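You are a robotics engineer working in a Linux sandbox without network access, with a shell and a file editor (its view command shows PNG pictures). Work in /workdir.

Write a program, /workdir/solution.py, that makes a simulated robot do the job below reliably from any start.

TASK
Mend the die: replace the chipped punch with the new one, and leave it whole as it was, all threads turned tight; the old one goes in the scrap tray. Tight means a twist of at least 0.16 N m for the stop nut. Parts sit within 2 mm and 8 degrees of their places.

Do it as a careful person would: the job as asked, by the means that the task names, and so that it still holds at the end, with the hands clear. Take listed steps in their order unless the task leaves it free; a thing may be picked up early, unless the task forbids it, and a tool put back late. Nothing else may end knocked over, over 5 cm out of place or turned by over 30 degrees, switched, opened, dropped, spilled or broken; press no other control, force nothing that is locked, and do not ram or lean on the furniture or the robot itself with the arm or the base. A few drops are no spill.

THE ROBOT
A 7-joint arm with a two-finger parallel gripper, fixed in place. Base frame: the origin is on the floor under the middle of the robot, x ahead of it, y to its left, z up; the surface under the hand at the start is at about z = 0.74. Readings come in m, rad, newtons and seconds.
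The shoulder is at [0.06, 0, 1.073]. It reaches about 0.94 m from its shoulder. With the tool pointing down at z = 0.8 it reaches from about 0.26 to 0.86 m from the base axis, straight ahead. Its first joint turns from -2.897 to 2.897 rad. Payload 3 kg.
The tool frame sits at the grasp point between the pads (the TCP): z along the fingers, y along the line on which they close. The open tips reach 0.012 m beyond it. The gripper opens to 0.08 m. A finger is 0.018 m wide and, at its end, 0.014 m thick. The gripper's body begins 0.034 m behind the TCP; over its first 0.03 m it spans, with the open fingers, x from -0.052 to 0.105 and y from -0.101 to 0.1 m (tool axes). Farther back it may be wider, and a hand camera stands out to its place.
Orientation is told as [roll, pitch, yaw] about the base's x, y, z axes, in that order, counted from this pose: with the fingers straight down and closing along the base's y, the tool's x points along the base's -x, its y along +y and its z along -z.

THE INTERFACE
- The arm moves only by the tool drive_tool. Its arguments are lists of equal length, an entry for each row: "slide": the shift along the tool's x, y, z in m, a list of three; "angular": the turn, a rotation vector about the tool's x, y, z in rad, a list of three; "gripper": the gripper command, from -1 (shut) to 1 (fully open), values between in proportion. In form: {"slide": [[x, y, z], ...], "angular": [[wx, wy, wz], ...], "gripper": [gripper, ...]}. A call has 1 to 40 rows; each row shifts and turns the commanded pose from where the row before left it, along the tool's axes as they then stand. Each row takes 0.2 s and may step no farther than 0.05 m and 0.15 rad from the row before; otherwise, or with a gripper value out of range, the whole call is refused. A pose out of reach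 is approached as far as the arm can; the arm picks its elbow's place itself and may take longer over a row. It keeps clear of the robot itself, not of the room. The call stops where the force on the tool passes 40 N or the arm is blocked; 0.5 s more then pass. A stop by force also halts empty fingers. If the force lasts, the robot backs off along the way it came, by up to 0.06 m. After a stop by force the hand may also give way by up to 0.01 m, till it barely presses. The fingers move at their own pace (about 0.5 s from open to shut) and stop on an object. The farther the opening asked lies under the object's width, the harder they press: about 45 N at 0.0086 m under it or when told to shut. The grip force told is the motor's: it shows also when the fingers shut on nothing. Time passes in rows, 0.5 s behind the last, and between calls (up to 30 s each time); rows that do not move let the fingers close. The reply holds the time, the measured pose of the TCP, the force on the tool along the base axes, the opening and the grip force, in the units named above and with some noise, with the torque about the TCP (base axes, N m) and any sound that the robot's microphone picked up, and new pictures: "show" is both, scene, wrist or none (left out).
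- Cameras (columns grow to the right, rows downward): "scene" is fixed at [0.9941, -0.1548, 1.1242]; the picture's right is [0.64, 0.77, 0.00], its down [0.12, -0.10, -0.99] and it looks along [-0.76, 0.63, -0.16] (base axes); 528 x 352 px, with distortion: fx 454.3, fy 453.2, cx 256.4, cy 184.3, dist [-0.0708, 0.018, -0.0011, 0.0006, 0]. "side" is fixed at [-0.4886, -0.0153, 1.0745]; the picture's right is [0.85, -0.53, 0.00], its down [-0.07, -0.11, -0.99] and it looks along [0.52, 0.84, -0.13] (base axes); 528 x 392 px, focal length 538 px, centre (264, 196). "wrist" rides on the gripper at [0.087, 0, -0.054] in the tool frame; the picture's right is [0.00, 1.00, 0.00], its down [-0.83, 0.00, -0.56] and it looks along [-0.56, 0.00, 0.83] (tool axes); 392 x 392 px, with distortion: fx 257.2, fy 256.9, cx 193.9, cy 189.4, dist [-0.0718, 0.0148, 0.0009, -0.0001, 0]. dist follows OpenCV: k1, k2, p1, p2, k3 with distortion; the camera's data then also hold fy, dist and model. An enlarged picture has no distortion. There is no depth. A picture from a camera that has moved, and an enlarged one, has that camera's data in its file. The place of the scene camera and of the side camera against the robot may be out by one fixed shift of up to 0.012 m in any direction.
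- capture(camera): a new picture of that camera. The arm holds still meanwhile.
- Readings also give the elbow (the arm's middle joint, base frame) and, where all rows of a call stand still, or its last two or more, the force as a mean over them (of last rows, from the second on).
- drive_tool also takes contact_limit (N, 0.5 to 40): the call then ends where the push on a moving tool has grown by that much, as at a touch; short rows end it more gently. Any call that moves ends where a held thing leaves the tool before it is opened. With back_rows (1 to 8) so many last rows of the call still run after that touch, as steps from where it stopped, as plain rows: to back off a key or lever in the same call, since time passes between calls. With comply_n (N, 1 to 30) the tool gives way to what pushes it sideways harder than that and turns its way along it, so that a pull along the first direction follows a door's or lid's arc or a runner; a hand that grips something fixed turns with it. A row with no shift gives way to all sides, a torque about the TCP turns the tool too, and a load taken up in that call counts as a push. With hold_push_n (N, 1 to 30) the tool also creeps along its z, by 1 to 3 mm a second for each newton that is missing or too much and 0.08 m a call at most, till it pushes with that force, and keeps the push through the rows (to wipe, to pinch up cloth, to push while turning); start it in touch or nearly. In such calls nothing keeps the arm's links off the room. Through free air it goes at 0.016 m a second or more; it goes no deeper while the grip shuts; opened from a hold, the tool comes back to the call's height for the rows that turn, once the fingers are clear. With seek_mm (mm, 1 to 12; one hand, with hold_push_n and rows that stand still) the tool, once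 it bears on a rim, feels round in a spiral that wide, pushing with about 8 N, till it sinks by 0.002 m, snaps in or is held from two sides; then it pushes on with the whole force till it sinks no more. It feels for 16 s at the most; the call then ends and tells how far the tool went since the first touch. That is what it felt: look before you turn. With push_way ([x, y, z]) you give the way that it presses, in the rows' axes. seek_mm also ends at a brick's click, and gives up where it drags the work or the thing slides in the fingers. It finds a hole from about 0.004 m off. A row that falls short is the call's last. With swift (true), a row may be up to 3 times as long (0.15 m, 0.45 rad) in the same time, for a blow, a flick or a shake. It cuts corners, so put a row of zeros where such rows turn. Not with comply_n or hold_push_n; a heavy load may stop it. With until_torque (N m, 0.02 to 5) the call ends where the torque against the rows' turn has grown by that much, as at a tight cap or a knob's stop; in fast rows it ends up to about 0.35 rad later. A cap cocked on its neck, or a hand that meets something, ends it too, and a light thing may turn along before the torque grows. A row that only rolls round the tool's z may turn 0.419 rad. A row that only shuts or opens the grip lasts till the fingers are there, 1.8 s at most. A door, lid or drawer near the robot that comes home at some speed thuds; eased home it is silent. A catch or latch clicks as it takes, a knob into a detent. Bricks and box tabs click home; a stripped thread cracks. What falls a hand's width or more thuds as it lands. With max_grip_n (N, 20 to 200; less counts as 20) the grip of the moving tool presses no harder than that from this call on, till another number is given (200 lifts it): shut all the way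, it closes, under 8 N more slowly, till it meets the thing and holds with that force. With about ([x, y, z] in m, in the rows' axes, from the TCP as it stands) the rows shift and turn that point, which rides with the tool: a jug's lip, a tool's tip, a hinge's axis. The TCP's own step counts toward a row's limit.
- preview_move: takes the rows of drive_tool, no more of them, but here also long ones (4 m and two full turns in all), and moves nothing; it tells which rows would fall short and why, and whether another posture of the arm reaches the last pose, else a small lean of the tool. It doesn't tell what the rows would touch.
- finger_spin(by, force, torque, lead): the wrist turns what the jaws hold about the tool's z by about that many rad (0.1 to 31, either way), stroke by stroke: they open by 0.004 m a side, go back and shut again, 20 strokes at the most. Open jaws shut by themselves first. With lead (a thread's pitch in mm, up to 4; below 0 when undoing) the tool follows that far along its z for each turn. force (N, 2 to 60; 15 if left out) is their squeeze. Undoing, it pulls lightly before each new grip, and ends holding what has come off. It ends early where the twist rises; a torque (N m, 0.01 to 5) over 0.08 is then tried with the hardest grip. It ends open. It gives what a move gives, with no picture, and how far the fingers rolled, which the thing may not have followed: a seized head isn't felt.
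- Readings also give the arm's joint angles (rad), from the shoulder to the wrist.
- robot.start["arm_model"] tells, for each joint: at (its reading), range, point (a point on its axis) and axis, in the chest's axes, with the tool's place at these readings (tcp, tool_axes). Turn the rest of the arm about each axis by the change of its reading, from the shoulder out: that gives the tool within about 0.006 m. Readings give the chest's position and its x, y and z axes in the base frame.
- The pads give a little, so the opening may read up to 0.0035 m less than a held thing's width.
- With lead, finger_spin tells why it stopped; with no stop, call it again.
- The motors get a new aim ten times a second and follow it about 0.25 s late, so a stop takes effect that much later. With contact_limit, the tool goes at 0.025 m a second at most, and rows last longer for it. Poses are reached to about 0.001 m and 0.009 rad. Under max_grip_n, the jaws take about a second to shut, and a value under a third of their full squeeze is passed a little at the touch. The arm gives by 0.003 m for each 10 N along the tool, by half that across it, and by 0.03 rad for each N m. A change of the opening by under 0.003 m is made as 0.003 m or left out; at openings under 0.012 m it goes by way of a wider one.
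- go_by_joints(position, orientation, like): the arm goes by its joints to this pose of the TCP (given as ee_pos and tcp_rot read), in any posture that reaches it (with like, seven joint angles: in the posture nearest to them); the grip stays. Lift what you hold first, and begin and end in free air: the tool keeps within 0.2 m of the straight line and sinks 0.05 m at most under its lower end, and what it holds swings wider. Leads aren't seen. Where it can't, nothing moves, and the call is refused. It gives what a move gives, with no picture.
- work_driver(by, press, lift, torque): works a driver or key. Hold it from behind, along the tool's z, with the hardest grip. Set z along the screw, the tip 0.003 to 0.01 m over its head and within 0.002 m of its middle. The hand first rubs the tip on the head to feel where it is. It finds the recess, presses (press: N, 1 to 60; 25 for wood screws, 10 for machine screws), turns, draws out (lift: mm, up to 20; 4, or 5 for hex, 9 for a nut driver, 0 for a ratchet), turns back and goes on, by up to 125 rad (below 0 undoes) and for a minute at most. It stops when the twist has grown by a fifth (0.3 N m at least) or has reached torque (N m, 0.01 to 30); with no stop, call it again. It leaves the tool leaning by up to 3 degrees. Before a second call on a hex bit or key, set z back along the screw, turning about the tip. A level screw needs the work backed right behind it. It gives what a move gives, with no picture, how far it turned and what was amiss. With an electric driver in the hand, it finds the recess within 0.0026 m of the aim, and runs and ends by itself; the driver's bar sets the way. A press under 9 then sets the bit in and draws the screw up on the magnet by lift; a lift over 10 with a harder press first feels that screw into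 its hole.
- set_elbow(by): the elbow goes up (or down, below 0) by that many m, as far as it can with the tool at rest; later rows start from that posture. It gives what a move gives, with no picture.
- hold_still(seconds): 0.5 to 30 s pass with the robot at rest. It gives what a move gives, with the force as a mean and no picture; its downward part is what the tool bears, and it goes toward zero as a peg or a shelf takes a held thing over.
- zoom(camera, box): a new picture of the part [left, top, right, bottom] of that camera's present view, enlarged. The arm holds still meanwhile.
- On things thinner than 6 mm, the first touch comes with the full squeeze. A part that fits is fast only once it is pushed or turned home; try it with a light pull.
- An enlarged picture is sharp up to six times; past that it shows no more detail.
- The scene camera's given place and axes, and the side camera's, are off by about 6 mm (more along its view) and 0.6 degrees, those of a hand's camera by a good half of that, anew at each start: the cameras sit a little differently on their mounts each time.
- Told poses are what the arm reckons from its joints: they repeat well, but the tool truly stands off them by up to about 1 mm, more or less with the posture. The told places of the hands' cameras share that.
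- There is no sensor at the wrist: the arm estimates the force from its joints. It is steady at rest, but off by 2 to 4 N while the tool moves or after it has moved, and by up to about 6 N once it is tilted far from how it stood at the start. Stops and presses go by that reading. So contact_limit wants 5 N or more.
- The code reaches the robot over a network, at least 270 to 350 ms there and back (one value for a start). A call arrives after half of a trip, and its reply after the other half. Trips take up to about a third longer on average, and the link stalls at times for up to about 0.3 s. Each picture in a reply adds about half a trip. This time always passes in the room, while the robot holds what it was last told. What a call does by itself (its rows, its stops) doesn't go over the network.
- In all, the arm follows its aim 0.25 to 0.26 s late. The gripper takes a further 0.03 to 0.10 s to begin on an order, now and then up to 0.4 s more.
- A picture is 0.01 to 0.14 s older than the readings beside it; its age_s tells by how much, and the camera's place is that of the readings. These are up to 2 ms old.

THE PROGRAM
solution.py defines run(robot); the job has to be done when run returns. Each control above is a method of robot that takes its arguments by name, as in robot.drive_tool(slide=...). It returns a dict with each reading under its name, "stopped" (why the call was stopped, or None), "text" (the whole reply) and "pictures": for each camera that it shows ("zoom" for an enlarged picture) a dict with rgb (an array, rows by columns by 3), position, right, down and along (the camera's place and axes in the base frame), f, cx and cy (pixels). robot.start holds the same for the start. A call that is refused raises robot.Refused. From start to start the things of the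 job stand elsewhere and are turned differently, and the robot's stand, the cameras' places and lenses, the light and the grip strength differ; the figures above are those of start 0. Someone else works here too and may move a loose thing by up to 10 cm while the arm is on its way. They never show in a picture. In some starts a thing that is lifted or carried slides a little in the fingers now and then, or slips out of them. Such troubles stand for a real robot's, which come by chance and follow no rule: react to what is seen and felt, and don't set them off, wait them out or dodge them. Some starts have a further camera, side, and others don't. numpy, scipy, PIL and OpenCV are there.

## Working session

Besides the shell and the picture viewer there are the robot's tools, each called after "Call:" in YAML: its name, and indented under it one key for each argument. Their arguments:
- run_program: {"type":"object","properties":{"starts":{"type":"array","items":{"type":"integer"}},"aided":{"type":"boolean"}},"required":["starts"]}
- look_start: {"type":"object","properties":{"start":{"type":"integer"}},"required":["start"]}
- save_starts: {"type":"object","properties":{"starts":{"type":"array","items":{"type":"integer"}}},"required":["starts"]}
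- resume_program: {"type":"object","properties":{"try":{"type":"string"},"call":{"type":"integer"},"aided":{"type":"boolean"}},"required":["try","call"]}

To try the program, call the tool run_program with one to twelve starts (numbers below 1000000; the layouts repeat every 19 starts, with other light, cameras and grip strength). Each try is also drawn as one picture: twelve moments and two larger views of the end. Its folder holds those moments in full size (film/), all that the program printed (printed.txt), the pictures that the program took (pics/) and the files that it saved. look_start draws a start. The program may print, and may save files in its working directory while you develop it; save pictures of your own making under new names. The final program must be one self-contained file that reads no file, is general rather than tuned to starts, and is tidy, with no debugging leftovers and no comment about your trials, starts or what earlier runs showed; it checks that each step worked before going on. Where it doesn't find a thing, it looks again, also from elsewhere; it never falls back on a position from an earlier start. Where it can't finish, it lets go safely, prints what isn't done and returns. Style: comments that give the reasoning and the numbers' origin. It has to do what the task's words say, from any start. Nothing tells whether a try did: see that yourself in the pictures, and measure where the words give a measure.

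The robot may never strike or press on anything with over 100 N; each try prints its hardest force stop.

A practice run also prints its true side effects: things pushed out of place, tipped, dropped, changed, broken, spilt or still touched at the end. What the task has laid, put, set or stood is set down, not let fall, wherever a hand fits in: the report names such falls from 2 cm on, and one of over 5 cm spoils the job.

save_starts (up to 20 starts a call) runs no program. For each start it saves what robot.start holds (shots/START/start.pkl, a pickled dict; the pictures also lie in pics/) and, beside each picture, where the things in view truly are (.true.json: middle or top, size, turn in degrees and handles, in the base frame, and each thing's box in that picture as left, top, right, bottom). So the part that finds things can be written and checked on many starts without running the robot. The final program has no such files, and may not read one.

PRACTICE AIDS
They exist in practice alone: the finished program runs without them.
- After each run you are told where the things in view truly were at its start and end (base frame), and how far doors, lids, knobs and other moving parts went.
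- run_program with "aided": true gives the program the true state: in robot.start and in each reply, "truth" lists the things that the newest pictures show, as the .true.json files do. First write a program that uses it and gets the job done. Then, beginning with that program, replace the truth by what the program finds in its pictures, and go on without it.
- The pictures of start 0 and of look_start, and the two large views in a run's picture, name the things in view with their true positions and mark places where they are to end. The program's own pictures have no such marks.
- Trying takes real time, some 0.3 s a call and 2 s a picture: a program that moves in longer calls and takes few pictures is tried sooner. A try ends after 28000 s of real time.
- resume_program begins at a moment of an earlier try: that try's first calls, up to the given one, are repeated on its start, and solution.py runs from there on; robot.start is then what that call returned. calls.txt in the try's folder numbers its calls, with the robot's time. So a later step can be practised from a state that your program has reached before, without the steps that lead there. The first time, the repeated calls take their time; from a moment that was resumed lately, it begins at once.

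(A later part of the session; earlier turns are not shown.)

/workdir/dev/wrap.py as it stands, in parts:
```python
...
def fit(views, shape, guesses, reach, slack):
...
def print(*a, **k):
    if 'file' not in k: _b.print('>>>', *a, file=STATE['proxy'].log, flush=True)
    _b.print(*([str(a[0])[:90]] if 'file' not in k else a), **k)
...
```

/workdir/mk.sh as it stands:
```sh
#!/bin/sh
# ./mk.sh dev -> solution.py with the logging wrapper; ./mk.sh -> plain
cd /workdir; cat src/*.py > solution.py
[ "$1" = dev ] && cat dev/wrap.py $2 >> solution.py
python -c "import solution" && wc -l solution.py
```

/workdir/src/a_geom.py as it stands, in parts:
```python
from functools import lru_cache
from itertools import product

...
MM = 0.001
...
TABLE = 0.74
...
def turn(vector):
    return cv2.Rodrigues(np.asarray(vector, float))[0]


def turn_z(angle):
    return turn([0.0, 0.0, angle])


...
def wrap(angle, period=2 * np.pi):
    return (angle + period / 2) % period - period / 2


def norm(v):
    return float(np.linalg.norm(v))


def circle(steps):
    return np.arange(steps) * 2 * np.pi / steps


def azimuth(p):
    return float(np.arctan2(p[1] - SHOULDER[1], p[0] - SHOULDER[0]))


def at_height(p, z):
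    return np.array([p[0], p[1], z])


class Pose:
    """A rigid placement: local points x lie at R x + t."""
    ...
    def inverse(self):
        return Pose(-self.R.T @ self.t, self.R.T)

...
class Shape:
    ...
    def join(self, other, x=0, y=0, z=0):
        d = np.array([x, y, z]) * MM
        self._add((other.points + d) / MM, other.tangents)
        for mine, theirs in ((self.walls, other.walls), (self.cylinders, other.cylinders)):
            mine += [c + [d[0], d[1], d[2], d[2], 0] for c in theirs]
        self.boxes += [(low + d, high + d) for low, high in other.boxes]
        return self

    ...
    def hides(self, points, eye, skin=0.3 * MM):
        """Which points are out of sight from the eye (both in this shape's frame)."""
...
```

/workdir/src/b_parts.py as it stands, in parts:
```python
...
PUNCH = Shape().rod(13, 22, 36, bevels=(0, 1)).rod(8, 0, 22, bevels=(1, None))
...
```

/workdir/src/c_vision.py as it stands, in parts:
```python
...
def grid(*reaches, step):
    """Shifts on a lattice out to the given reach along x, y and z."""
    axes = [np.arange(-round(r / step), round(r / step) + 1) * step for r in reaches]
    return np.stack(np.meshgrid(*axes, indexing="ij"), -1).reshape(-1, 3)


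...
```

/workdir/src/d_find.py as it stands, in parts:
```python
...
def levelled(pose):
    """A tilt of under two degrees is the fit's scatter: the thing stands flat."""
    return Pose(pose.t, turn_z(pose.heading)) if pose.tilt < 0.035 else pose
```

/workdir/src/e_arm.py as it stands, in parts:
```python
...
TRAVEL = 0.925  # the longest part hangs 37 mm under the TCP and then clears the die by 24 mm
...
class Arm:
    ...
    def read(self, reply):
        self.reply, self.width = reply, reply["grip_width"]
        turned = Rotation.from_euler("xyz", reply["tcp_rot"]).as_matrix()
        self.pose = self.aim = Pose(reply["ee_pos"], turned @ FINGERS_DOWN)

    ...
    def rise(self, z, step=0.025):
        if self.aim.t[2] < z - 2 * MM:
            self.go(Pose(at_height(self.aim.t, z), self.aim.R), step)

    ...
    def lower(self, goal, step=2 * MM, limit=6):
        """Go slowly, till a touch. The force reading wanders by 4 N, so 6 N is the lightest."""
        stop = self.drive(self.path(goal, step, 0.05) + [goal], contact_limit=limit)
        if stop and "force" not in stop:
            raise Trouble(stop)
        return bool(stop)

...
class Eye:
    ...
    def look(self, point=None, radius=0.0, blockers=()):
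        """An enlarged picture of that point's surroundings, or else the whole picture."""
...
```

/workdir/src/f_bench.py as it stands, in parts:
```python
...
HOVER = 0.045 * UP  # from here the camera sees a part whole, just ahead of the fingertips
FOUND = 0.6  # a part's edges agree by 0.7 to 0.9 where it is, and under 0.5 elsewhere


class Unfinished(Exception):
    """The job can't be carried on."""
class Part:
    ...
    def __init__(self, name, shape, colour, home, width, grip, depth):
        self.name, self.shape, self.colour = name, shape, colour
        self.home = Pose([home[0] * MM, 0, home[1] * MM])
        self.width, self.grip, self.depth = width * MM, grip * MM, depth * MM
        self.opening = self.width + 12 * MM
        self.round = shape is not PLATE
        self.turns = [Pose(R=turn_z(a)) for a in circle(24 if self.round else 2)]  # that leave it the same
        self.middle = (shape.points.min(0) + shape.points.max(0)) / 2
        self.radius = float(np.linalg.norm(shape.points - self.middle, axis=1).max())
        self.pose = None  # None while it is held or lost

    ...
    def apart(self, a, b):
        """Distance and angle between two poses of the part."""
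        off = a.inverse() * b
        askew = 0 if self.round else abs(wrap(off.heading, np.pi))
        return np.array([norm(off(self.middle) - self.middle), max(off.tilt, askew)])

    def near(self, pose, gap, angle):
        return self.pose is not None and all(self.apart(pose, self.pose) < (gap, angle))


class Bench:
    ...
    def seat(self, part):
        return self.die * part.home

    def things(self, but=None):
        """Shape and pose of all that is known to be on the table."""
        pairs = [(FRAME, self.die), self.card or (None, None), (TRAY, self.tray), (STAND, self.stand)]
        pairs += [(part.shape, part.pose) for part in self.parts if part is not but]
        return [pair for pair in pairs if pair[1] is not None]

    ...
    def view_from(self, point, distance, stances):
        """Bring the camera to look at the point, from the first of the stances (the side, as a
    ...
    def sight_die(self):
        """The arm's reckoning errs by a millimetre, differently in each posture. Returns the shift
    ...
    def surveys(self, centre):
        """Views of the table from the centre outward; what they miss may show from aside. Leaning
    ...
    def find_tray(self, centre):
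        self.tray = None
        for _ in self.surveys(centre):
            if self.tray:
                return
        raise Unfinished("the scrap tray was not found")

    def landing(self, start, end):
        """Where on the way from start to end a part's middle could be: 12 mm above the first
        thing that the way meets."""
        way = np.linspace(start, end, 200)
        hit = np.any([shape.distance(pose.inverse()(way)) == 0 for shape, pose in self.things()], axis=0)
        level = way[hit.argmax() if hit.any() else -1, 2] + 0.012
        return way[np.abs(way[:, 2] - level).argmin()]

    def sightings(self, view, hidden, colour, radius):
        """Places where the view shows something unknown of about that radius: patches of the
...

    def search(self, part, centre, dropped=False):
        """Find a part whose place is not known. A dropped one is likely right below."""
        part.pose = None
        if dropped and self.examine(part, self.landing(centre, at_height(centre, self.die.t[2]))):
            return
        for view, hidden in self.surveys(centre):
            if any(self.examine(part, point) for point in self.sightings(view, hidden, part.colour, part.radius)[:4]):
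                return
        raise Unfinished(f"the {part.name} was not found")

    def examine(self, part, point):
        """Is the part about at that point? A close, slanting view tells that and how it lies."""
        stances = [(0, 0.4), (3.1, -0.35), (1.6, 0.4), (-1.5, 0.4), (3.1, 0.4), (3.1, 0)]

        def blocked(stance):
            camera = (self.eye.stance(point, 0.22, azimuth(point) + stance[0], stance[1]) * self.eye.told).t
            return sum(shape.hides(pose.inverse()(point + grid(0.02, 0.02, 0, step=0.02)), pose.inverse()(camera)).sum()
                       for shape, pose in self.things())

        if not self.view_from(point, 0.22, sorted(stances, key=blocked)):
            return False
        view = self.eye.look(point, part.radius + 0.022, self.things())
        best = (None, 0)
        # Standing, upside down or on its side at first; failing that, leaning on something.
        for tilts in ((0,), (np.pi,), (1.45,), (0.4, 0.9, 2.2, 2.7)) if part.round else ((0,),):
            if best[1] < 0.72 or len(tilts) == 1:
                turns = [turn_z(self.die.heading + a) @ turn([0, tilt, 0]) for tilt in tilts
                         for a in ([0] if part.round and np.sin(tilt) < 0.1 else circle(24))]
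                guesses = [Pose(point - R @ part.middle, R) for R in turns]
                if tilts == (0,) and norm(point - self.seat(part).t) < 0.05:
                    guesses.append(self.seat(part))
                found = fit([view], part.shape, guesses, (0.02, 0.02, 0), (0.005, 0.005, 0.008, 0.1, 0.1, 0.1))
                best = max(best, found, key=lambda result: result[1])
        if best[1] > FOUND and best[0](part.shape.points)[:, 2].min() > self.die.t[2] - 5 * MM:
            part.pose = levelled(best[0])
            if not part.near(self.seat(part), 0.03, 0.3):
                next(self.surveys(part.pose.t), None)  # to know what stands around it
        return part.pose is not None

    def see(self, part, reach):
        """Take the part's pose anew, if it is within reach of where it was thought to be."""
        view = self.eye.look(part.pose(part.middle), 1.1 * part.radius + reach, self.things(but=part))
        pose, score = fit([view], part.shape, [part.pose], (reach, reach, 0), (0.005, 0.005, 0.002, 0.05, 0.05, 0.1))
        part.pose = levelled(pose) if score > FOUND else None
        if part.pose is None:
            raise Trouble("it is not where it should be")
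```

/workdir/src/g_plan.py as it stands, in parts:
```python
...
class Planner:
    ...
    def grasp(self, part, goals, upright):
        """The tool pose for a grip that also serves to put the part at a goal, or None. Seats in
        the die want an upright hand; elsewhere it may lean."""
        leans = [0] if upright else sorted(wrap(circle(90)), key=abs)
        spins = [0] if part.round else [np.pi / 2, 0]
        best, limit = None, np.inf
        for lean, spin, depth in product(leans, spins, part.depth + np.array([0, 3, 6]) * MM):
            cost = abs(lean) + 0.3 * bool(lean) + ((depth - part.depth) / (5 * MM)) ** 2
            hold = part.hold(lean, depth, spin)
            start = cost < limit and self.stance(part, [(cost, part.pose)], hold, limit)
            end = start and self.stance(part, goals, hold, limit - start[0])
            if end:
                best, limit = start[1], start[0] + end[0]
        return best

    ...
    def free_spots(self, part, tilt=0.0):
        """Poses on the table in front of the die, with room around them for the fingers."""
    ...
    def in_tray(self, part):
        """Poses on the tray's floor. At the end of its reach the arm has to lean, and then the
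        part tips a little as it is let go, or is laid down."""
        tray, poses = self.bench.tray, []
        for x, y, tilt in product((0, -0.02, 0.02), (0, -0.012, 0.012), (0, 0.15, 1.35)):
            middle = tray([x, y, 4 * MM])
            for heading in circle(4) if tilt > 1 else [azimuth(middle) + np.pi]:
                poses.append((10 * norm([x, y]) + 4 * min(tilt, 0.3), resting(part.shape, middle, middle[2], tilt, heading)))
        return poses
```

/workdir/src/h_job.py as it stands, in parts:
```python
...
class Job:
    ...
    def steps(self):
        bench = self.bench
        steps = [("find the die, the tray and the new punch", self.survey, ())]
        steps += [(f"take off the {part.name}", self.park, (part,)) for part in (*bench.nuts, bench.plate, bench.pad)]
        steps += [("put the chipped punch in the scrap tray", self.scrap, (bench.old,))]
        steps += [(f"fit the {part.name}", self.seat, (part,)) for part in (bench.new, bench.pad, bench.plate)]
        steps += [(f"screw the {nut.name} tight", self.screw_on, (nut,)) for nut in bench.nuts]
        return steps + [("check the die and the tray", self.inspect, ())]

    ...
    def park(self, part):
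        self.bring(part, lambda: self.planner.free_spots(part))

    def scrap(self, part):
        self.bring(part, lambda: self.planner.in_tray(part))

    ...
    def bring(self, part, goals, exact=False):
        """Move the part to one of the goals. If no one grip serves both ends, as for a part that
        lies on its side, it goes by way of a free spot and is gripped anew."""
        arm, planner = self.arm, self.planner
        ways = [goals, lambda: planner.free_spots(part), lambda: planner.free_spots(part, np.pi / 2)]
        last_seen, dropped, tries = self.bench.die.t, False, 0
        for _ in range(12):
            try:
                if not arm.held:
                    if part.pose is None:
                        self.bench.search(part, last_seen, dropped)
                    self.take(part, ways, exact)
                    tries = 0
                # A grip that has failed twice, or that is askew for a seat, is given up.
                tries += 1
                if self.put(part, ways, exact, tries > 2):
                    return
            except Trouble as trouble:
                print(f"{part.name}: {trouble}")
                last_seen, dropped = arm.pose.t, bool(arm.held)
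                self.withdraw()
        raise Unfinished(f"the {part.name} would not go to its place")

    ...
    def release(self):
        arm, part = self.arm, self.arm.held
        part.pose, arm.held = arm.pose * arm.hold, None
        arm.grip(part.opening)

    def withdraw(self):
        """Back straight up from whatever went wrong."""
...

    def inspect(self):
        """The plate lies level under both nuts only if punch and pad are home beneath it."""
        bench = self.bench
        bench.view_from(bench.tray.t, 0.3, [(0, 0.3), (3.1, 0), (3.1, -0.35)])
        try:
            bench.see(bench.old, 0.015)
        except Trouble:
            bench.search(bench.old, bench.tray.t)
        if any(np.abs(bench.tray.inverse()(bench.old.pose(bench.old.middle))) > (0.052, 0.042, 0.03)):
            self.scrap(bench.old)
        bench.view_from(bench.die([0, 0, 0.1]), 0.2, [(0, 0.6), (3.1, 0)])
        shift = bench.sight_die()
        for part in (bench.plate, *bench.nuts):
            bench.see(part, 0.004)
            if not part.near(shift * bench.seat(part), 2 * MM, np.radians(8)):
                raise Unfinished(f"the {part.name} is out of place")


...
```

View /workdir/pics/a.png

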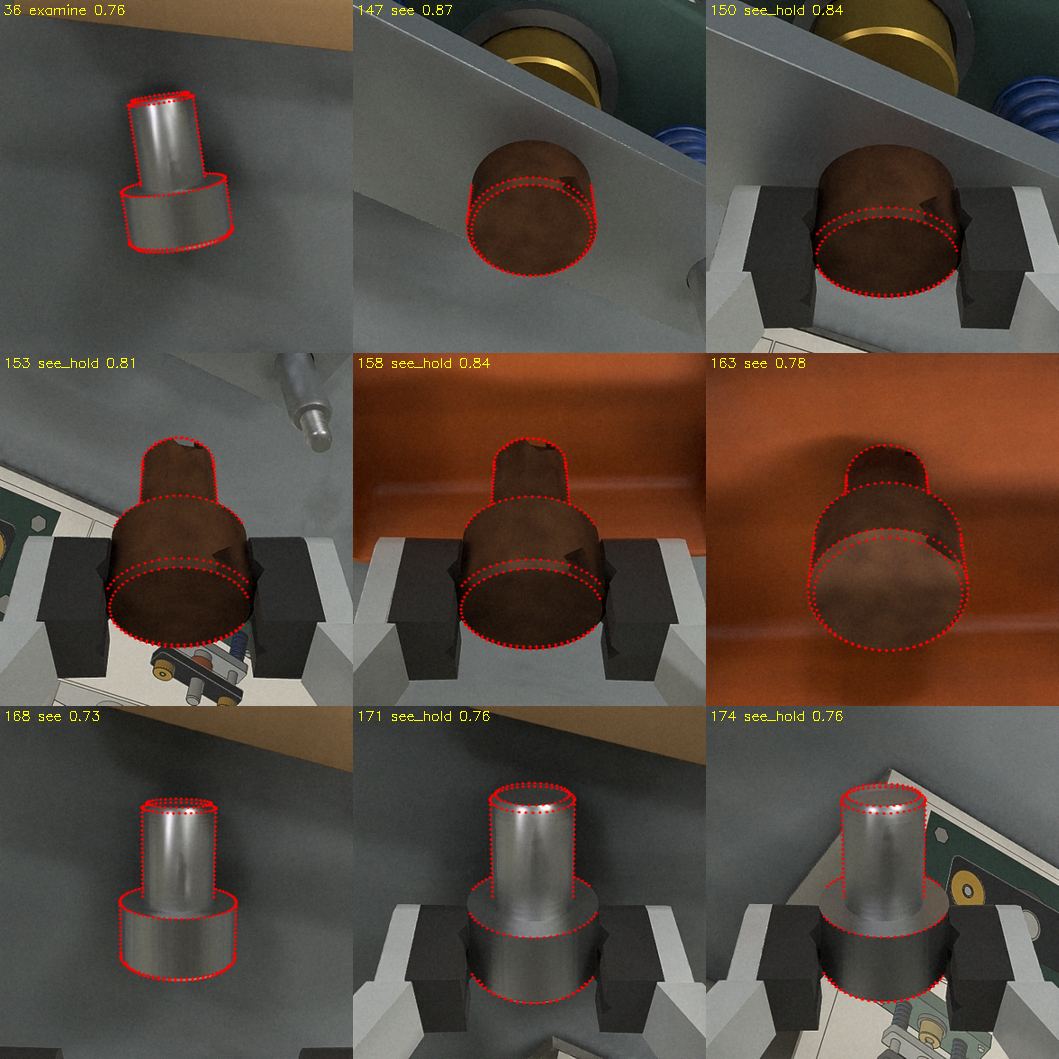

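```bash
cd /workdir && cp -r src /tmp/src_018 && python - <<'EOF'
import re
def sub(path, old, new):
    s = open(path).read(); assert s.count(old) == 1, (path, old, s.count(old)); open(path, 'w').write(s.replace(old, new))

f = 'src/f_bench.py'
sub(f, '''FOUND = 0.6  # a part's edges agree by 0.7 to 0.9 where it is, and under 0.5 elsewhere
''', '''FOUND = 0.6  # a part's edges agree by 0.7 to 0.9 where it is, and under 0.5 elsewhere
LIKELY = 0.48  # bare steel mirrors the table, so a third of its outline may not show
''')
sub(f, '''        self.turns = [Pose(R=turn_z(a)) for a in circle(24 if self.round else 2)]  # that leave it the same
''', '''        self.turns = [Pose(R=turn_z(a)) for a in circle(24 if self.round else 1)]  # that leave it the same
        # On its side a punch rests on its head and its tip: 5 mm of difference over 22 mm.
        self.lying = np.arctan2(22, 5) if shape is PUNCH else np.pi / 2
''')
sub(f, '''        askew = 0 if self.round else abs(wrap(off.heading, np.pi))
''', '''        askew = 0 if self.round else abs(off.heading)
''')
s = open(f).read()
a = s.index('    def examine(self'); b = s.index('    def see(self')
s = s[:a] + '''    def examine(self, part, point):
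        """Is the part about at that point? A close, slanting view tells that and how it lies. A
        doubtful one has to be borne out from another side."""
        stances = [(0, 0.4), (3.1, -0.35), (1.6, 0.4), (-1.5, 0.4), (3.1, 0.4), (3.1, 0)]
        around, doubtful = point + grid(0.02, 0.02, 0, step=0.02), []

        def blocked(stance):
            camera = (self.eye.stance(point, 0.22, azimuth(point) + stance[0], stance[1]) * self.eye.told).t
            return sum(shape.hides(pose.inverse()(around), pose.inverse()(camera)).sum()
                       for shape, pose in self.things())

        for stance in sorted(stances, key=blocked):
            if self.view_from(point, 0.22, [stance]):
                pose, score = self.any_pose(part, point)
                if score < LIKELY:
                    return False
                sunk = pose(part.shape.points)[:, 2].min() < self.die.t[2] - 5 * MM
                if not sunk and (score > FOUND or any(all(part.apart(pose, other) < (4 * MM, 0.2)) for other in doubtful)):
                    part.pose = levelled(pose)
                    if not part.near(self.seat(part), 0.03, 0.3):
                        next(self.surveys(pose.t), None)  # to know what stands around it
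                    return True
                doubtful.append(pose)
        return False

    def any_pose(self, part, point):
        """The best fit of the part near that point: standing, upside down or on its side; failing
        those, leaning on something. The plate is taken to have kept its way round."""
        view = self.eye.look(point, part.radius + 0.022, self.things())
        headings = circle(24) if part.round else wrap(circle(24), np.pi)[:12]
        best = (None, -1)
        for tilts in ((0,), (np.pi,), (part.lying,), (0.4, 0.9, 2.2, 2.7)) if part.round else ((0,),):
            if best[1] < 0.72 or len(tilts) == 1:
                turns = [turn_z(self.die.heading + a) @ turn([0, tilt, 0]) for tilt in tilts
                         for a in ([0] if part.round and np.sin(tilt) < 0.1 else headings)]
                guesses = [Pose(point - R @ part.middle, R) for R in turns]
                if tilts == (0,) and norm(point - self.seat(part).t) < 0.05:
                    guesses.append(self.seat(part))
                found = fit([view], part.shape, guesses, (0.02, 0.02, 0), (0.005, 0.005, 0.008, 0.1, 0.1, 0.1))
                best = max(best, found, key=lambda result: result[1])
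        return best

''' + s[b:]
open(f, 'w').write(s)
sub(f, "part.pose = levelled(pose) if score > FOUND else None", "part.pose = levelled(pose) if score > (FOUND if part.colour else LIKELY) else None")

g = 'src/g_plan.py'
sub(g, "spins = [0] if part.round else [np.pi / 2, 0]", "spins = [0] if part.round else circle(4)")
sub(g, "(0, 0.15, 1.35))", "(0, 0.15, part.lying))")

h = 'src/h_job.py'
sub(h, "planner.free_spots(part, np.pi / 2)]", "planner.free_spots(part, part.lying)]")
s = open(h).read()
a = s.index('    def inspect(self')
s = s[:a] + '''    # ---- the end

    def inspect_tray(self):
        bench, old = self.bench, self.bench.old
        if old.pose is None:
            bench.search(old, bench.tray.t)
        bench.view_from(old.pose.t, 0.3, [(0, 0.3), (3.1, 0), (3.1, -0.35)])
        bench.see(old, 0.015)
        if any(np.abs(bench.tray.inverse()(old.pose(old.middle))) > (0.052, 0.042, 0.03)):
            self.scrap(old)

    def inspect_die(self):
        """The plate lies level under both nuts only if punch and pad are home beneath it."""
        bench = self.bench
        bench.view_from(bench.die([0, 0, 0.1]), 0.2, [(0, 0.6), (3.1, 0)])
        shift = bench.sight_die()
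        for part in (bench.plate, *bench.nuts):
            part.pose = bench.seat(part)
            bench.see(part, 0.004)
            if not part.near(shift * bench.seat(part), 2 * MM, np.radians(8)):
                raise Unfinished(f"the {part.name} is out of place")

    def carry_out(self, step, arguments):
        """Do one step; after a mishap that it has not dealt with itself, begin it anew."""
        for _ in range(3):
            try:
                return step(*arguments)
            except Trouble as trouble:
                reason = trouble
                self.withdraw()
        raise Unfinished(reason)

    def stand_clear(self):
        """Set down what is still in the fingers, on a free spot or else right below, and lift the
        hand well above the die."""
        arm = self.arm
        self.withdraw()
        if arm.held:
            with suppress(Trouble, Unfinished):
                self.park(arm.held)
        if arm.held:
            arm.lower(Pose(at_height(arm.aim.t, TABLE), arm.aim.R))
            self.release()
        arm.rise(TRAVEL + 0.06)


def run(robot):
    job = Job(robot)
    steps = job.steps()
    mishaps = (Trouble, Unfinished, robot.Refused)
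    try:
        while steps:
            job.carry_out(*steps[0][1:])
            steps.pop(0)
        print("The die is mended.")
    except mishaps as reason:
        print(f"Stopped: {reason}. Not done: {'; '.join(step[0] for step in steps)}.")
    with suppress(*mishaps):
        job.stand_clear()
'''
s = s.replace('''        return steps + [("check the die and the tray", self.inspect, ())]''', '''        return steps + [("check the tray", self.inspect_tray, ()), ("check the die", self.inspect_die, ())]''')
open(h, 'w').write(s)
sub('src/a_geom.py', "from functools import lru_cache\n", "from contextlib import suppress\nfrom functools import lru_cache\n")
EOF
python -c "
import numpy as np
exec(open('/workdir/src/a_geom.py').read())
print(np.round(wrap(circle(24), np.pi)[:12],2))"; ./mk.sh dev
```

```text
[ 0.    0.26  0.52  0.79  1.05  1.31 -1.57 -1.31 -1.05 -0.79 -0.52 -0.26]
1470 solution.py
```

```bash
cd /workdir && python - <<'EOF'
def sub(path, old, new):
    s = open(path).read(); assert s.count(old) == 1, (path, old, s.count(old)); open(path, 'w').write(s.replace(old, new))
f = 'src/f_bench.py'
s = open(f).read()
a = s.index('    def search(self'); b = s.index('    def examine(self')
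s = s[:a] + '''    def search(self, part, centre, below=False):
        """Find a part whose place is not known. One that was just lost is likely right below."""
        part.pose = None
        if below and self.examine(part, self.landing(centre, at_height(centre, self.die.t[2]))):
            return
        for view, hidden in self.surveys(centre):
            if any(self.examine(part, point) for point in self.sightings(view, hidden, part.colour, part.radius)[:4]):
                return
        # The tray's colour masks what lies in it, so it is gone over piece by piece.
        pieces = product((0, -0.03, 0.03), (-0.018, 0.018), (0.016,)) if self.tray else ()
        if not any(self.examine(part, self.tray(piece)) for piece in pieces):
            raise Unfinished(f"the {part.name} was not found")

''' + s[b:]
s = s.replace('''    def things(self, but=None):''', '''    def scrapped(self, part):
        """Is the part's middle within the tray's walls?"""
        return all(np.abs(self.tray.inverse()(part.pose(part.middle))) < (0.052, 0.042, 0.03))

    def things(self, but=None):''')
open(f, 'w').write(s)
h = 'src/h_job.py'
sub(h, '''        arm, planner = self.arm, self.planner
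        ways =''', '''        arm, bench, planner = self.arm, self.bench, self.planner
        ways =''')
sub(h, '''        last_seen, dropped, tries = self.bench.die.t, False, 0
''', '''        last_seen, tries = arm.pose.t, 0
''')
sub(h, '''                        self.bench.search(part, last_seen, dropped)
''', '''                        bench.search(part, last_seen, below=True)
                    if part is bench.old and bench.scrapped(part):
                        return
''')
sub(h, "last_seen, dropped = arm.pose.t, bool(arm.held)", "last_seen = arm.pose.t")
s = open(h).read()
a = s.index('    def inspect_tray'); b = s.index('    def inspect_die')
s = s[:a] + '''    def inspect_tray(self):
        """The tray may have been moved since; if the punch is not in it, it is put there again."""
        bench = self.bench
        bench.find_tray(bench.tray.t)
        with suppress(Trouble):
            if bench.old.pose and bench.view_from(bench.old.pose.t, 0.3, [(0, 0.3), (3.1, 0), (3.1, -0.35)]):
                bench.see(bench.old, 0.015)
        self.scrap(bench.old)

''' + s[b:]
open(h, 'w').write(s)
EOF
./mk.sh dev
```

```text
1479 solution.py
```

Call:
run_program:
  starts: [76,83,90,91,92,93,94,80,95,109,112,113]

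```text
start 76: the program ran to its end; ended at 1251 s after 367 calls; force stops 0; side effects: none; picture: runs/019_start76/film.png
truly, at the start (base frame, m): die ring middle [-0.01, 0.76, 0.769], turned 0.0 degrees; die spring middle [-0.062, 0.76, 0.778], turned 0.0 degrees; die spring middle [0.042, 0.759, 0.778], turned 0.0 degrees; punch plate middle [-0.01, 0.76, 0.803], turned 0.0 degrees; punch middle [0.135, 0.714, 0.758], turned -125.0 degrees; shank plate middle [-0.01, 0.76, 0.847], turned 0.0 degrees; stop nut middle [-0.062, 0.76, 0.847], turned 0.0 degrees; stop nut middle [0.042, 0.759, 0.847], turned 0.0 degrees; chipped punch middle [-0.01, 0.76, 0.804], turned 0.0 degrees; die scrap top [0.325, 0.779, 0.744], turned 0.0 degrees
truly, at the end (base frame, m): die ring middle [-0.01, 0.76, 0.769], turned 0.0 degrees; die spring middle [-0.062, 0.76, 0.778], turned 0.0 degrees; die spring middle [0.042, 0.76, 0.778], turned 0.0 degrees; punch plate middle [-0.009, 0.76, 0.803], turned 0.0 degrees; punch middle [-0.01, 0.76, 0.804], turned -94.0 degrees; shank plate middle [-0.01, 0.76, 0.847], turned 0.0 degrees; stop nut middle [-0.062, 0.76, 0.847], turned -178.0 degrees; stop nut middle [0.042, 0.759, 0.847], turned -35.0 degrees; chipped punch middle [0.326, 0.782, 0.762], turned -49.0 degrees; die scrap top [0.325, 0.779, 0.744], turned 0.0 degrees; punch stand middle [0.18, 0.859, 0.751], turned 0.0 degrees; die leaflet middle [-0.081, 1.024, 0.873], turned 4.0 degrees; scrap tray middle [0.325, 0.779, 0.755], turned 0.0 degrees
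left nut: twist 0.298 N m at a grip of 40.2 N
right nut: twist 0.306 N m at a grip of 40.0 N
The die is mended.

start 83: the program ran to its end; ended at 2283 s after 660 calls; force stops 0; side effects: none; picture: runs/019_start83/film.png
truly, at the start (base frame, m): die ring middle [0.759, 0.21, 0.769], turned -90.0 degrees; die spring middle [0.759, 0.262, 0.778], turned -90.0 degrees; die spring middle [0.759, 0.158, 0.778], turned -90.0 degrees; punch plate middle [0.76, 0.21, 0.803], turned -90.0 degrees; punch middle [0.86, 0.252, 0.758], turned 110.0 degrees; backing pad middle [0.76, 0.21, 0.824], turned -90.0 degrees; shank plate middle [0.76, 0.21, 0.847], turned -90.0 degrees; stop nut middle [0.76, 0.262, 0.847], turned -90.0 degrees; stop nut middle [0.76, 0.158, 0.847], turned -90.0 degrees; chipped punch middle [0.76, 0.21, 0.804], turned -90.0 degrees; die scrap top [0.735, 0.039, 0.744], turned -39.0 degrees; scrap tray middle [0.735, 0.039, 0.755], turned -39.0 degrees
truly, at the end (base frame, m): die ring middle [0.759, 0.21, 0.769], turned -90.0 degrees; die spring middle [0.76, 0.262, 0.778], turned -90.0 degrees; die spring middle [0.76, 0.158, 0.778], turned -90.0 degrees; punch plate middle [0.759, 0.21, 0.803], turned -90.0 degrees; punch middle [0.759, 0.21, 0.804], turned -49.0 degrees; backing pad middle [0.76, 0.21, 0.824], turned -90.0 degrees; shank plate middle [0.76, 0.21, 0.847], turned -90.0 degrees; stop nut middle [0.76, 0.262, 0.851], turned -158.0 degrees; stop nut middle [0.648, 0.281, 0.747], turned -11.0 degrees; chipped punch middle [0.734, 0.039, 0.762], turned -57.0 degrees; die scrap top [0.735, 0.039, 0.744], turned -39.0 degrees; die leaflet middle [1.011, 0.177, 0.873], turned -90.0 degrees; scrap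 tray middle [0.735, 0.039, 0.755], turned -39.0 degrees; punch stand middle [0.86, 0.02, 0.751], turned -90.0 degrees
left nut: it is not seen on its stud
left nut: it is not seen on its stud
right nut: it is not seen on its stud
right nut: it is not seen on its stud
left nut: it is not seen on its stud
left nut: it is not seen on its stud
left nut: it is not seen on its stud
left nut: it is not seen on its stud
left nut: it is not seen on its stud
Stopped: the left nut is not tight. Not done: screw the left nut tight; screw the right nu

start 90: the program ran to its end; ended at 1408 s after 426 calls; force stops 0; side effects: none; picture: runs/019_start90/film.png
truly, at the start (base frame, m): die ring middle [0.759, 0.11, 0.769], turned -90.0 degrees; die spring middle [0.759, 0.162, 0.778], turned -90.0 degrees; die spring middle [0.759, 0.058, 0.778], turned -90.0 degrees; punch plate middle [0.759, 0.11, 0.803], turned -90.0 degrees; punch middle [0.698, 0.193, 0.758], turned -56.0 degrees; backing pad middle [0.759, 0.11, 0.824], turned -90.0 degrees; shank plate middle [0.759, 0.11, 0.847], turned -90.0 degrees; stop nut middle [0.759, 0.162, 0.847], turned -90.0 degrees; stop nut middle [0.759, 0.058, 0.847], turned -90.0 degrees; chipped punch middle [0.759, 0.11, 0.804], turned -90.0 degrees; die scrap top [0.78, -0.225, 0.744], turned -90.0 degrees
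truly, at the end (base frame, m): die ring middle [0.759, 0.11, 0.769], turned -90.0 degrees; die spring middle [0.759, 0.162, 0.778], turned -90.0 degrees; die spring middle [0.759, 0.058, 0.778], turned -90.0 degrees; punch plate middle [0.759, 0.11, 0.803], turned -90.0 degrees; punch middle [0.759, 0.11, 0.804], turned -101.0 degrees; backing pad middle [0.76, 0.11, 0.824], turned -150.0 degrees; shank plate middle [0.76, 0.11, 0.847], turned -90.0 degrees; stop nut middle [0.759, 0.162, 0.847], turned 89.0 degrees; stop nut middle [0.759, 0.058, 0.847], turned 94.0 degrees; chipped punch middle [0.78, -0.225, 0.762], turned -123.0 degrees; die scrap top [0.78, -0.225, 0.744], turned -90.0 degrees; die leaflet middle [0.949, 0.22, 0.873], turned -83.0 degrees; punch stand middle [0.86, -0.08, 0.751], turned -90.0 degrees; scrap tray middle [0.78, -0.225, 0.755], turned -90.0 degrees
new punch: it is not where it should be
left nut: twist 0.348 N m at a grip of 43.2 N
right nut: twist 0.408 N m at a grip of 43.2 N
The die is mended.

start 91: the program ran to its end; ended at 1344 s after 371 calls; force stops 0; side effects: none; picture: runs/019_start91/film.png
truly, at the start (base frame, m): die ring middle [0.389, 0.686, 0.769], turned -45.0 degrees; die spring middle [0.352, 0.722, 0.778], turned -45.0 degrees; die spring middle [0.425, 0.649, 0.778], turned -45.0 degrees; punch plate middle [0.389, 0.686, 0.803], turned -45.0 degrees; punch middle [0.5, 0.516, 0.758], turned -155.0 degrees; backing pad middle [0.389, 0.686, 0.824], turned -45.0 degrees; shank plate middle [0.389, 0.686, 0.847], turned -45.0 degrees; stop nut middle [0.352, 0.722, 0.847], turned -45.0 degrees; stop nut middle [0.425, 0.649, 0.847], turned -45.0 degrees; chipped punch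 middle [0.389, 0.686, 0.804], turned -45.0 degrees; die scrap top [0.64, 0.463, 0.744], turned -45.0 degrees
truly, at the end (base frame, m): die ring middle [0.389, 0.686, 0.769], turned -45.0 degrees; die spring middle [0.352, 0.722, 0.778], turned -45.0 degrees; die spring middle [0.425, 0.649, 0.778], turned -45.0 degrees; punch plate middle [0.388, 0.686, 0.803], turned -45.0 degrees; punch middle [0.389, 0.686, 0.804], turned 174.0 degrees; shank plate middle [0.389, 0.685, 0.847], turned -45.0 degrees; stop nut middle [0.352, 0.722, 0.847], turned -73.0 degrees; stop nut middle [0.425, 0.649, 0.847], turned -69.0 degrees; chipped punch middle [0.638, 0.463, 0.762], turned -82.0 degrees; die scrap top [0.64, 0.463, 0.744], turned -45.0 degrees; die leaflet middle [0.469, 0.915, 0.873], turned -42.0 degrees; punch stand middle [0.594, 0.622, 0.751], turned -45.0 degrees; scrap tray middle [0.64, 0.463, 0.755], turned -45.0 degrees
left nut: twist 0.207 N m at a grip of 44.4 N
right nut: twist 0.259 N m at a grip of 44.7 N
The die is mended.

start 92: the program ran to its end; ended at 1475 s after 436 calls; force stops 0; side effects: none; picture: runs/019_start92/film.png
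truly, at the start (base frame, m): die ring middle [0.759, 0.31, 0.769], turned -90.0 degrees; die spring middle [0.759, 0.362, 0.778], turned -90.0 degrees; die spring middle [0.759, 0.258, 0.778], turned -90.0 degrees; punch plate middle [0.76, 0.31, 0.803], turned -90.0 degrees; punch middle [0.856, 0.149, 0.758], turned 103.0 degrees; backing pad middle [0.76, 0.31, 0.824], turned -90.0 degrees; shank plate middle [0.76, 0.31, 0.847], turned -90.0 degrees; stop nut middle [0.76, 0.362, 0.847], turned -90.0 degrees; stop nut middle [0.76, 0.258, 0.847], turned -90.0 degrees; chipped punch middle [0.76, 0.31, 0.804], turned -90.0 degrees; die scrap top [0.779, -0.025, 0.744], turned -90.0 degrees
truly, at the end (base frame, m): die ring middle [0.759, 0.31, 0.769], turned -90.0 degrees; die spring middle [0.76, 0.362, 0.778], turned -90.0 degrees; die spring middle [0.759, 0.258, 0.778], turned -90.0 degrees; punch plate middle [0.759, 0.31, 0.803], turned -90.0 degrees; punch middle [0.759, 0.31, 0.804], turned 73.0 degrees; backing pad middle [0.76, 0.31, 0.824], turned -90.0 degrees; shank plate middle [0.76, 0.31, 0.847], turned -90.0 degrees; stop nut middle [0.759, 0.362, 0.847], turned -170.0 degrees; stop nut middle [0.759, 0.258, 0.847], turned -125.0 degrees; chipped punch middle [0.78, -0.025, 0.762], turned -127.0 degrees; die scrap top [0.78, -0.025, 0.744], turned -90.0 degrees; punch stand middle [0.83, 0.176, 0.751], turned -110.0 degrees; die leaflet middle [1.043, 0.308, 0.873], turned -88.0 degrees; scrap tray middle [0.78, -0.025, 0.755], turned -90.0 degrees
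left nut: stopped in row 6: the held thing left the tool; the commanded pose is now the me
left nut: it stopped 2.3 mm above its place
left nut: twist 0.274 N m at a grip of 43.1 N
right nut: twist 0.210 N m at a grip of 43.5 N
The die is mended.

start 93: the program ran to its end; ended at 260 s after 103 calls; force stops 0; side effects: none; picture: runs/019_start93/film.png
truly, at the start (base frame, m): die ring middle [0.759, 0.31, 0.769], turned -90.0 degrees; die spring middle [0.759, 0.362, 0.778], turned -90.0 degrees; die spring middle [0.759, 0.258, 0.778], turned -90.0 degrees; punch plate middle [0.76, 0.31, 0.803], turned -90.0 degrees; punch middle [0.841, 0.271, 0.758], turned 65.0 degrees; shank plate middle [0.76, 0.31, 0.847], turned -90.0 degrees; stop nut middle [0.76, 0.362, 0.847], turned -90.0 degrees; stop nut middle [0.76, 0.258, 0.847], turned -90.0 degrees; die scrap top [0.779, -0.025, 0.744], turned -90.0 degrees
truly, at the end (base frame, m): die ring middle [0.759, 0.31, 0.769], turned -90.0 degrees; die spring middle [0.759, 0.362, 0.778], turned -90.0 degrees; die spring middle [0.759, 0.258, 0.778], turned -90.0 degrees; punch plate middle [0.76, 0.31, 0.803], turned -90.0 degrees; punch middle [0.841, 0.271, 0.758], turned 65.0 degrees; shank plate middle [0.76, 0.31, 0.847], turned -90.0 degrees; stop nut middle [0.76, 0.362, 0.847], turned -90.0 degrees; stop nut middle [0.76, 0.258, 0.847], turned -90.0 degrees; die scrap top [0.779, -0.025, 0.744], turned -90.0 degrees; punch stand middle [0.86, 0.12, 0.751], turned -90.0 degrees; die leaflet middle [1.011, 0.415, 0.873], turned -84.0 degrees; scrap tray middle [0.779, -0.025, 0.755], turned -90.0 degrees
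left nut: the arm can't get there
left nut: the arm can't get there
left nut: the arm can't get there
left nut: the arm can't get there
left nut: the arm can't get there
left nut: the arm can't get there
left nut: the arm can't get there
left nut: the arm can't get there
left nut: the arm can't get there
left nut: the arm can't get there
left nut: the arm can't get there
left nut: the arm can't get there
Stopped: the left nut would not go to its place. Not done: take off the left nut; take off

start 94: the program ran to its end; ended at 1326 s after 379 calls; force stops 0; side effects: none; picture: runs/019_start94/film.png
truly, at the start (base frame, m): die ring middle [0.659, 0.31, 0.769], turned -90.0 degrees; die spring middle [0.659, 0.362, 0.778], turned -90.0 degrees; die spring middle [0.659, 0.258, 0.778], turned -90.0 degrees; punch plate middle [0.659, 0.31, 0.803], turned -90.0 degrees; punch middle [0.75, 0.336, 0.758], turned 156.0 degrees; backing pad middle [0.659, 0.31, 0.824], turned -90.0 degrees; shank plate middle [0.659, 0.31, 0.847], turned -90.0 degrees; stop nut middle [0.659, 0.362, 0.847], turned -90.0 degrees; stop nut middle [0.659, 0.258, 0.847], turned -90.0 degrees; chipped punch middle [0.659, 0.31, 0.804], turned -90.0 degrees; die scrap top [0.68, -0.025, 0.744], turned -90.0 degrees
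truly, at the end (base frame, m): die ring middle [0.659, 0.31, 0.769], turned -90.0 degrees; die spring middle [0.659, 0.362, 0.778], turned -90.0 degrees; die spring middle [0.659, 0.258, 0.778], turned -90.0 degrees; punch plate middle [0.659, 0.311, 0.803], turned -90.0 degrees; punch middle [0.659, 0.31, 0.804], turned -174.0 degrees; backing pad middle [0.66, 0.31, 0.824], turned -91.0 degrees; shank plate middle [0.66, 0.311, 0.847], turned -90.0 degrees; stop nut middle [0.659, 0.362, 0.847], turned -86.0 degrees; stop nut middle [0.659, 0.258, 0.847], turned -171.0 degrees; chipped punch middle [0.68, -0.025, 0.762], turned -121.0 degrees; die scrap top [0.68, -0.025, 0.744], turned -90.0 degrees; die leaflet middle [0.909, 0.364, 0.873], turned -89.0 degrees; punch stand middle [0.759, 0.12, 0.751], turned -90.0 degrees; scrap tray middle [0.68, -0.025, 0.755], turned -90.0 degrees
left nut: twist 0.349 N m at a grip of 41.1 N
right nut: twist 0.274 N m at a grip of 41.2 N
The die is mended.

start 80: the program ran to its end; ended at 1372 s after 433 calls; force stops 0; side effects: none; picture: runs/019_start80/film.png
truly, at the start (base frame, m): die ring middle [0.609, 0.46, 0.769], turned -90.0 degrees; die spring middle [0.609, 0.512, 0.778], turned -90.0 degrees; die spring middle [0.609, 0.408, 0.778], turned -90.0 degrees; punch plate middle [0.61, 0.46, 0.803], turned -90.0 degrees; punch middle [0.724, 0.26, 0.751], turned -76.0 degrees; backing pad middle [0.61, 0.46, 0.824], turned -90.0 degrees; shank plate middle [0.61, 0.46, 0.847], turned -90.0 degrees; stop nut middle [0.609, 0.512, 0.847], turned -90.0 degrees; stop nut middle [0.609, 0.408, 0.847], turned -90.0 degrees; chipped punch middle [0.61, 0.46, 0.804], turned -90.0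 degrees; die scrap top [0.629, 0.125, 0.744], turned -90.0 degrees; punch stand middle [0.66, 0.263, 0.751], turned -75.0 degrees; scrap tray middle [0.629, 0.125, 0.755], turned -90.0 degrees
truly, at the end (base frame, m): die ring middle [0.609, 0.46, 0.769], turned -90.0 degrees; die spring middle [0.61, 0.512, 0.778], turned -90.0 degrees; die spring middle [0.61, 0.408, 0.778], turned -90.0 degrees; punch plate middle [0.609, 0.46, 0.803], turned -90.0 degrees; punch middle [0.609, 0.461, 0.804], turned -172.0 degrees; shank plate middle [0.609, 0.46, 0.847], turned -90.0 degrees; stop nut middle [0.609, 0.512, 0.847], turned -86.0 degrees; stop nut middle [0.609, 0.408, 0.847], turned -94.0 degrees; chipped punch middle [0.63, 0.126, 0.762], turned -127.0 degrees; die scrap top [0.63, 0.125, 0.744], turned -90.0 degrees; punch stand middle [0.66, 0.263, 0.751], turned -75.0 degrees; die leaflet middle [0.886, 0.501, 0.873], turned -94.0 degrees; scrap tray middle [0.63, 0.125, 0.755], turned -90.0 degrees
new punch: it has shifted
new punch: it has shifted
left nut: twist 0.310 N m at a grip of 37.8 N
right nut: twist 0.300 N m at a grip of 37.7 N
The die is mended.

start 95: the program ran to its end; ended at 570 s after 148 calls; force stops 0; side effects: none; picture: runs/019_start95/film.png
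truly, at the start (base frame, m): die ring middle [-0.01, 0.76, 0.769], turned 0.0 degrees; die spring middle [-0.062, 0.76, 0.778], turned 0.0 degrees; die spring middle [0.042, 0.759, 0.778], turned 0.0 degrees; punch plate middle [-0.01, 0.76, 0.803], turned 0.0 degrees; punch middle [0.135, 0.714, 0.758], turned -125.0 degrees; backing pad middle [-0.01, 0.76, 0.824], turned 0.0 degrees; shank plate middle [-0.01, 0.76, 0.847], turned 0.0 degrees; stop nut middle [-0.062, 0.76, 0.847], turned 0.0 degrees; stop nut middle [0.042, 0.759, 0.847], turned 0.0 degrees; chipped punch middle [-0.01, 0.76, 0.804], turned 0.0 degrees; die scrap top [0.325, 0.779, 0.744], turned 0.0 degrees
truly, at the end (base frame, m): die ring middle [-0.01, 0.76, 0.769], turned 0.0 degrees; die spring middle [-0.062, 0.76, 0.778], turned 0.0 degrees; die spring middle [0.042, 0.759, 0.778], turned 0.0 degrees; punch plate middle [-0.01, 0.759, 0.803], turned 0.0 degrees; punch middle [0.135, 0.714, 0.758], turned -125.0 degrees; backing pad middle [-0.01, 0.759, 0.824], turned 3.0 degrees; shank plate middle [0.131, 0.65, 0.757], turned 0.0 degrees; stop nut middle [-0.009, 0.65, 0.747], turned 173.0 degrees; stop nut middle [-0.08, 0.649, 0.747], turned 173.0 degrees; chipped punch middle [-0.01, 0.759, 0.804], turned 0.0 degrees; die scrap top [0.325, 0.779, 0.744], turned 0.0 degrees; punch stand middle [0.18, 0.859, 0.751], turned 0.0 degrees; die leaflet middle [-0.081, 1.024, 0.873], turned 4.0 degrees; scrap tray middle [0.325, 0.779, 0.755], turned 0.0 degrees
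backing pad: stopped in row 4: the held thing left the tool; the commanded pose is now the
backing pad: the arm can't get there
backing pad: the arm can't get there
backing pad: the arm can't get there
backing pad: the arm can't get there
backing pad: the arm can't get there
backing pad: the arm can't get there
backing pad: the arm can't get there
backing pad: the arm can't get there
backing pad: the arm can't get there
backing pad: the arm can't get there
backing pad: the arm can't get there
Stopped: the backing pad would not go to its place. Not done: take off the backing pad; pu

start 109: the program ran to its end; ended at 1297 s after 379 calls; force stops 0; side effects: none; picture: runs/019_start109/film.png
truly, at the start (base frame, m): die ring middle [0.759, 0.11, 0.769], turned -90.0 degrees; die spring middle [0.759, 0.162, 0.778], turned -90.0 degrees; die spring middle [0.759, 0.058, 0.778], turned -90.0 degrees; punch plate middle [0.76, 0.11, 0.803], turned -90.0 degrees; punch middle [0.698, 0.193, 0.758], turned -56.0 degrees; backing pad middle [0.76, 0.11, 0.824], turned -90.0 degrees; shank plate middle [0.76, 0.11, 0.847], turned -90.0 degrees; stop nut middle [0.76, 0.162, 0.847], turned -90.0 degrees; stop nut middle [0.76, 0.058, 0.847], turned -90.0 degrees; chipped punch middle [0.76, 0.11, 0.804], turned -90.0 degrees; die scrap top [0.779, -0.225, 0.744], turned -90.0 degrees
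truly, at the end (base frame, m): die ring middle [0.759, 0.11, 0.769], turned -90.0 degrees; die spring middle [0.76, 0.162, 0.778], turned -90.0 degrees; die spring middle [0.76, 0.058, 0.778], turned -90.0 degrees; punch plate middle [0.759, 0.11, 0.803], turned -90.0 degrees; punch middle [0.76, 0.11, 0.804], turned -12.0 degrees; backing pad middle [0.759, 0.11, 0.824], turned -150.0 degrees; shank plate middle [0.76, 0.11, 0.847], turned -90.0 degrees; stop nut middle [0.759, 0.162, 0.847], turned 77.0 degrees; stop nut middle [0.759, 0.058, 0.847], turned 93.0 degrees; chipped punch middle [0.779, -0.225, 0.762], turned -122.0 degrees; die scrap top [0.78, -0.225, 0.744], turned -90.0 degrees; die leaflet middle [0.949, 0.219, 0.873], turned -83.0 degrees; punch stand middle [0.86, -0.08, 0.751], turned -90.0 degrees; scrap tray middle [0.78, -0.225, 0.755], turned -90.0 degrees
left nut: twist 0.378 N m at a grip of 44.9 N
right nut: twist 0.320 N m at a grip of 44.8 N
The die is mended.

start 112: the program ran to its end; ended at 841 s after 190 calls; force stops 0; side effects: none; picture: runs/019_start112/film.png
truly, at the start (base frame, m): die ring middle [0.759, 0.31, 0.769], turned -90.0 degrees; die spring middle [0.759, 0.362, 0.778], turned -90.0 degrees; die spring middle [0.759, 0.258, 0.778], turned -90.0 degrees; punch plate middle [0.76, 0.31, 0.803], turned -90.0 degrees; punch middle [0.841, 0.271, 0.758], turned 65.0 degrees; backing pad middle [0.76, 0.31, 0.824], turned -90.0 degrees; shank plate middle [0.76, 0.31, 0.847], turned -90.0 degrees; stop nut middle [0.76, 0.362, 0.847], turned -90.0 degrees; stop nut middle [0.76, 0.258, 0.847], turned -90.0 degrees; chipped punch middle [0.76, 0.31, 0.804], turned -90.0 degrees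; die scrap top [0.779, -0.025, 0.744], turned -90.0 degrees; scrap tray middle [0.779, -0.025, 0.755], turned -90.0 degrees
truly, at the end (base frame, m): die ring middle [0.759, 0.31, 0.769], turned -90.0 degrees; die spring middle [0.76, 0.362, 0.778], turned -90.0 degrees; die spring middle [0.76, 0.258, 0.778], turned -90.0 degrees; punch plate middle [0.76, 0.31, 0.803], turned -90.0 degrees; punch middle [0.841, 0.271, 0.758], turned 65.0 degrees; backing pad middle [0.65, 0.45, 0.746], turned -60.0 degrees; shank plate middle [0.651, 0.17, 0.757], turned -90.0 degrees; stop nut middle [0.649, 0.31, 0.747], turned -97.0 degrees; stop nut middle [0.65, 0.38, 0.747], turned 165.0 degrees; chipped punch middle [0.78, -0.023, 0.762], turned -62.0 degrees; die scrap top [0.78, -0.025, 0.744], turned -90.0 degrees; scrap tray middle [0.78, -0.025, 0.755], turned -90.0 degrees; punch stand middle [0.86, 0.12, 0.751], turned -90.0 degrees
Stopped: there is no room to grip the new punch. Not done: fit the new punch; fit the back

start 113: the program ran to its end; ended at 1387 s after 447 calls; force stops 0; side effects: none; picture: runs/019_start113/film.png
truly, at the start (base frame, m): die ring middle [0.659, 0.31, 0.769], turned -90.0 degrees; die spring middle [0.659, 0.362, 0.778], turned -90.0 degrees; die spring middle [0.659, 0.258, 0.778], turned -90.0 degrees; punch plate middle [0.66, 0.31, 0.803], turned -90.0 degrees; punch middle [0.75, 0.336, 0.758], turned 156.0 degrees; backing pad middle [0.66, 0.31, 0.824], turned -90.0 degrees; shank plate middle [0.66, 0.31, 0.847], turned -90.0 degrees; stop nut middle [0.659, 0.362, 0.847], turned -90.0 degrees; stop nut middle [0.659, 0.258, 0.847], turned -90.0 degrees; chipped punch middle [0.66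, 0.31, 0.804], turned -90.0 degrees; die scrap top [0.679, -0.025, 0.744], turned -90.0 degrees
truly, at the end (base frame, m): die ring middle [0.659, 0.31, 0.769], turned -90.0 degrees; die spring middle [0.66, 0.362, 0.778], turned -90.0 degrees; die spring middle [0.66, 0.258, 0.778], turned -90.0 degrees; punch plate middle [0.66, 0.31, 0.803], turned -90.0 degrees; punch middle [0.66, 0.31, 0.804], turned 111.0 degrees; backing pad middle [0.66, 0.31, 0.824], turned -150.0 degrees; shank plate middle [0.66, 0.31, 0.847], turned -90.0 degrees; stop nut middle [0.659, 0.362, 0.847], turned 95.0 degrees; stop nut middle [0.659, 0.258, 0.847], turned 80.0 degrees; chipped punch middle [0.68, -0.025, 0.762], turned -123.0 degrees; die scrap top [0.68, -0.025, 0.744], turned -90.0 degrees; die leaflet middle [0.909, 0.364, 0.873], turned -89.0 degrees; punch stand middle [0.76, 0.12, 0.751], turned -90.0 degrees; scrap tray middle [0.68, -0.025, 0.755], turned -90.0 degrees
shank plate: the spot for it is not bare
left nut: twist 0.383 N m at a grip of 38.6 N
right nut: twist 0.109 N m at a grip of 39.0 N
right nut: twist 0.109 N m at a grip of 38.5 N
right nut: twist 0.253 N m at a grip of 39.2 N
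The die is mended.
```

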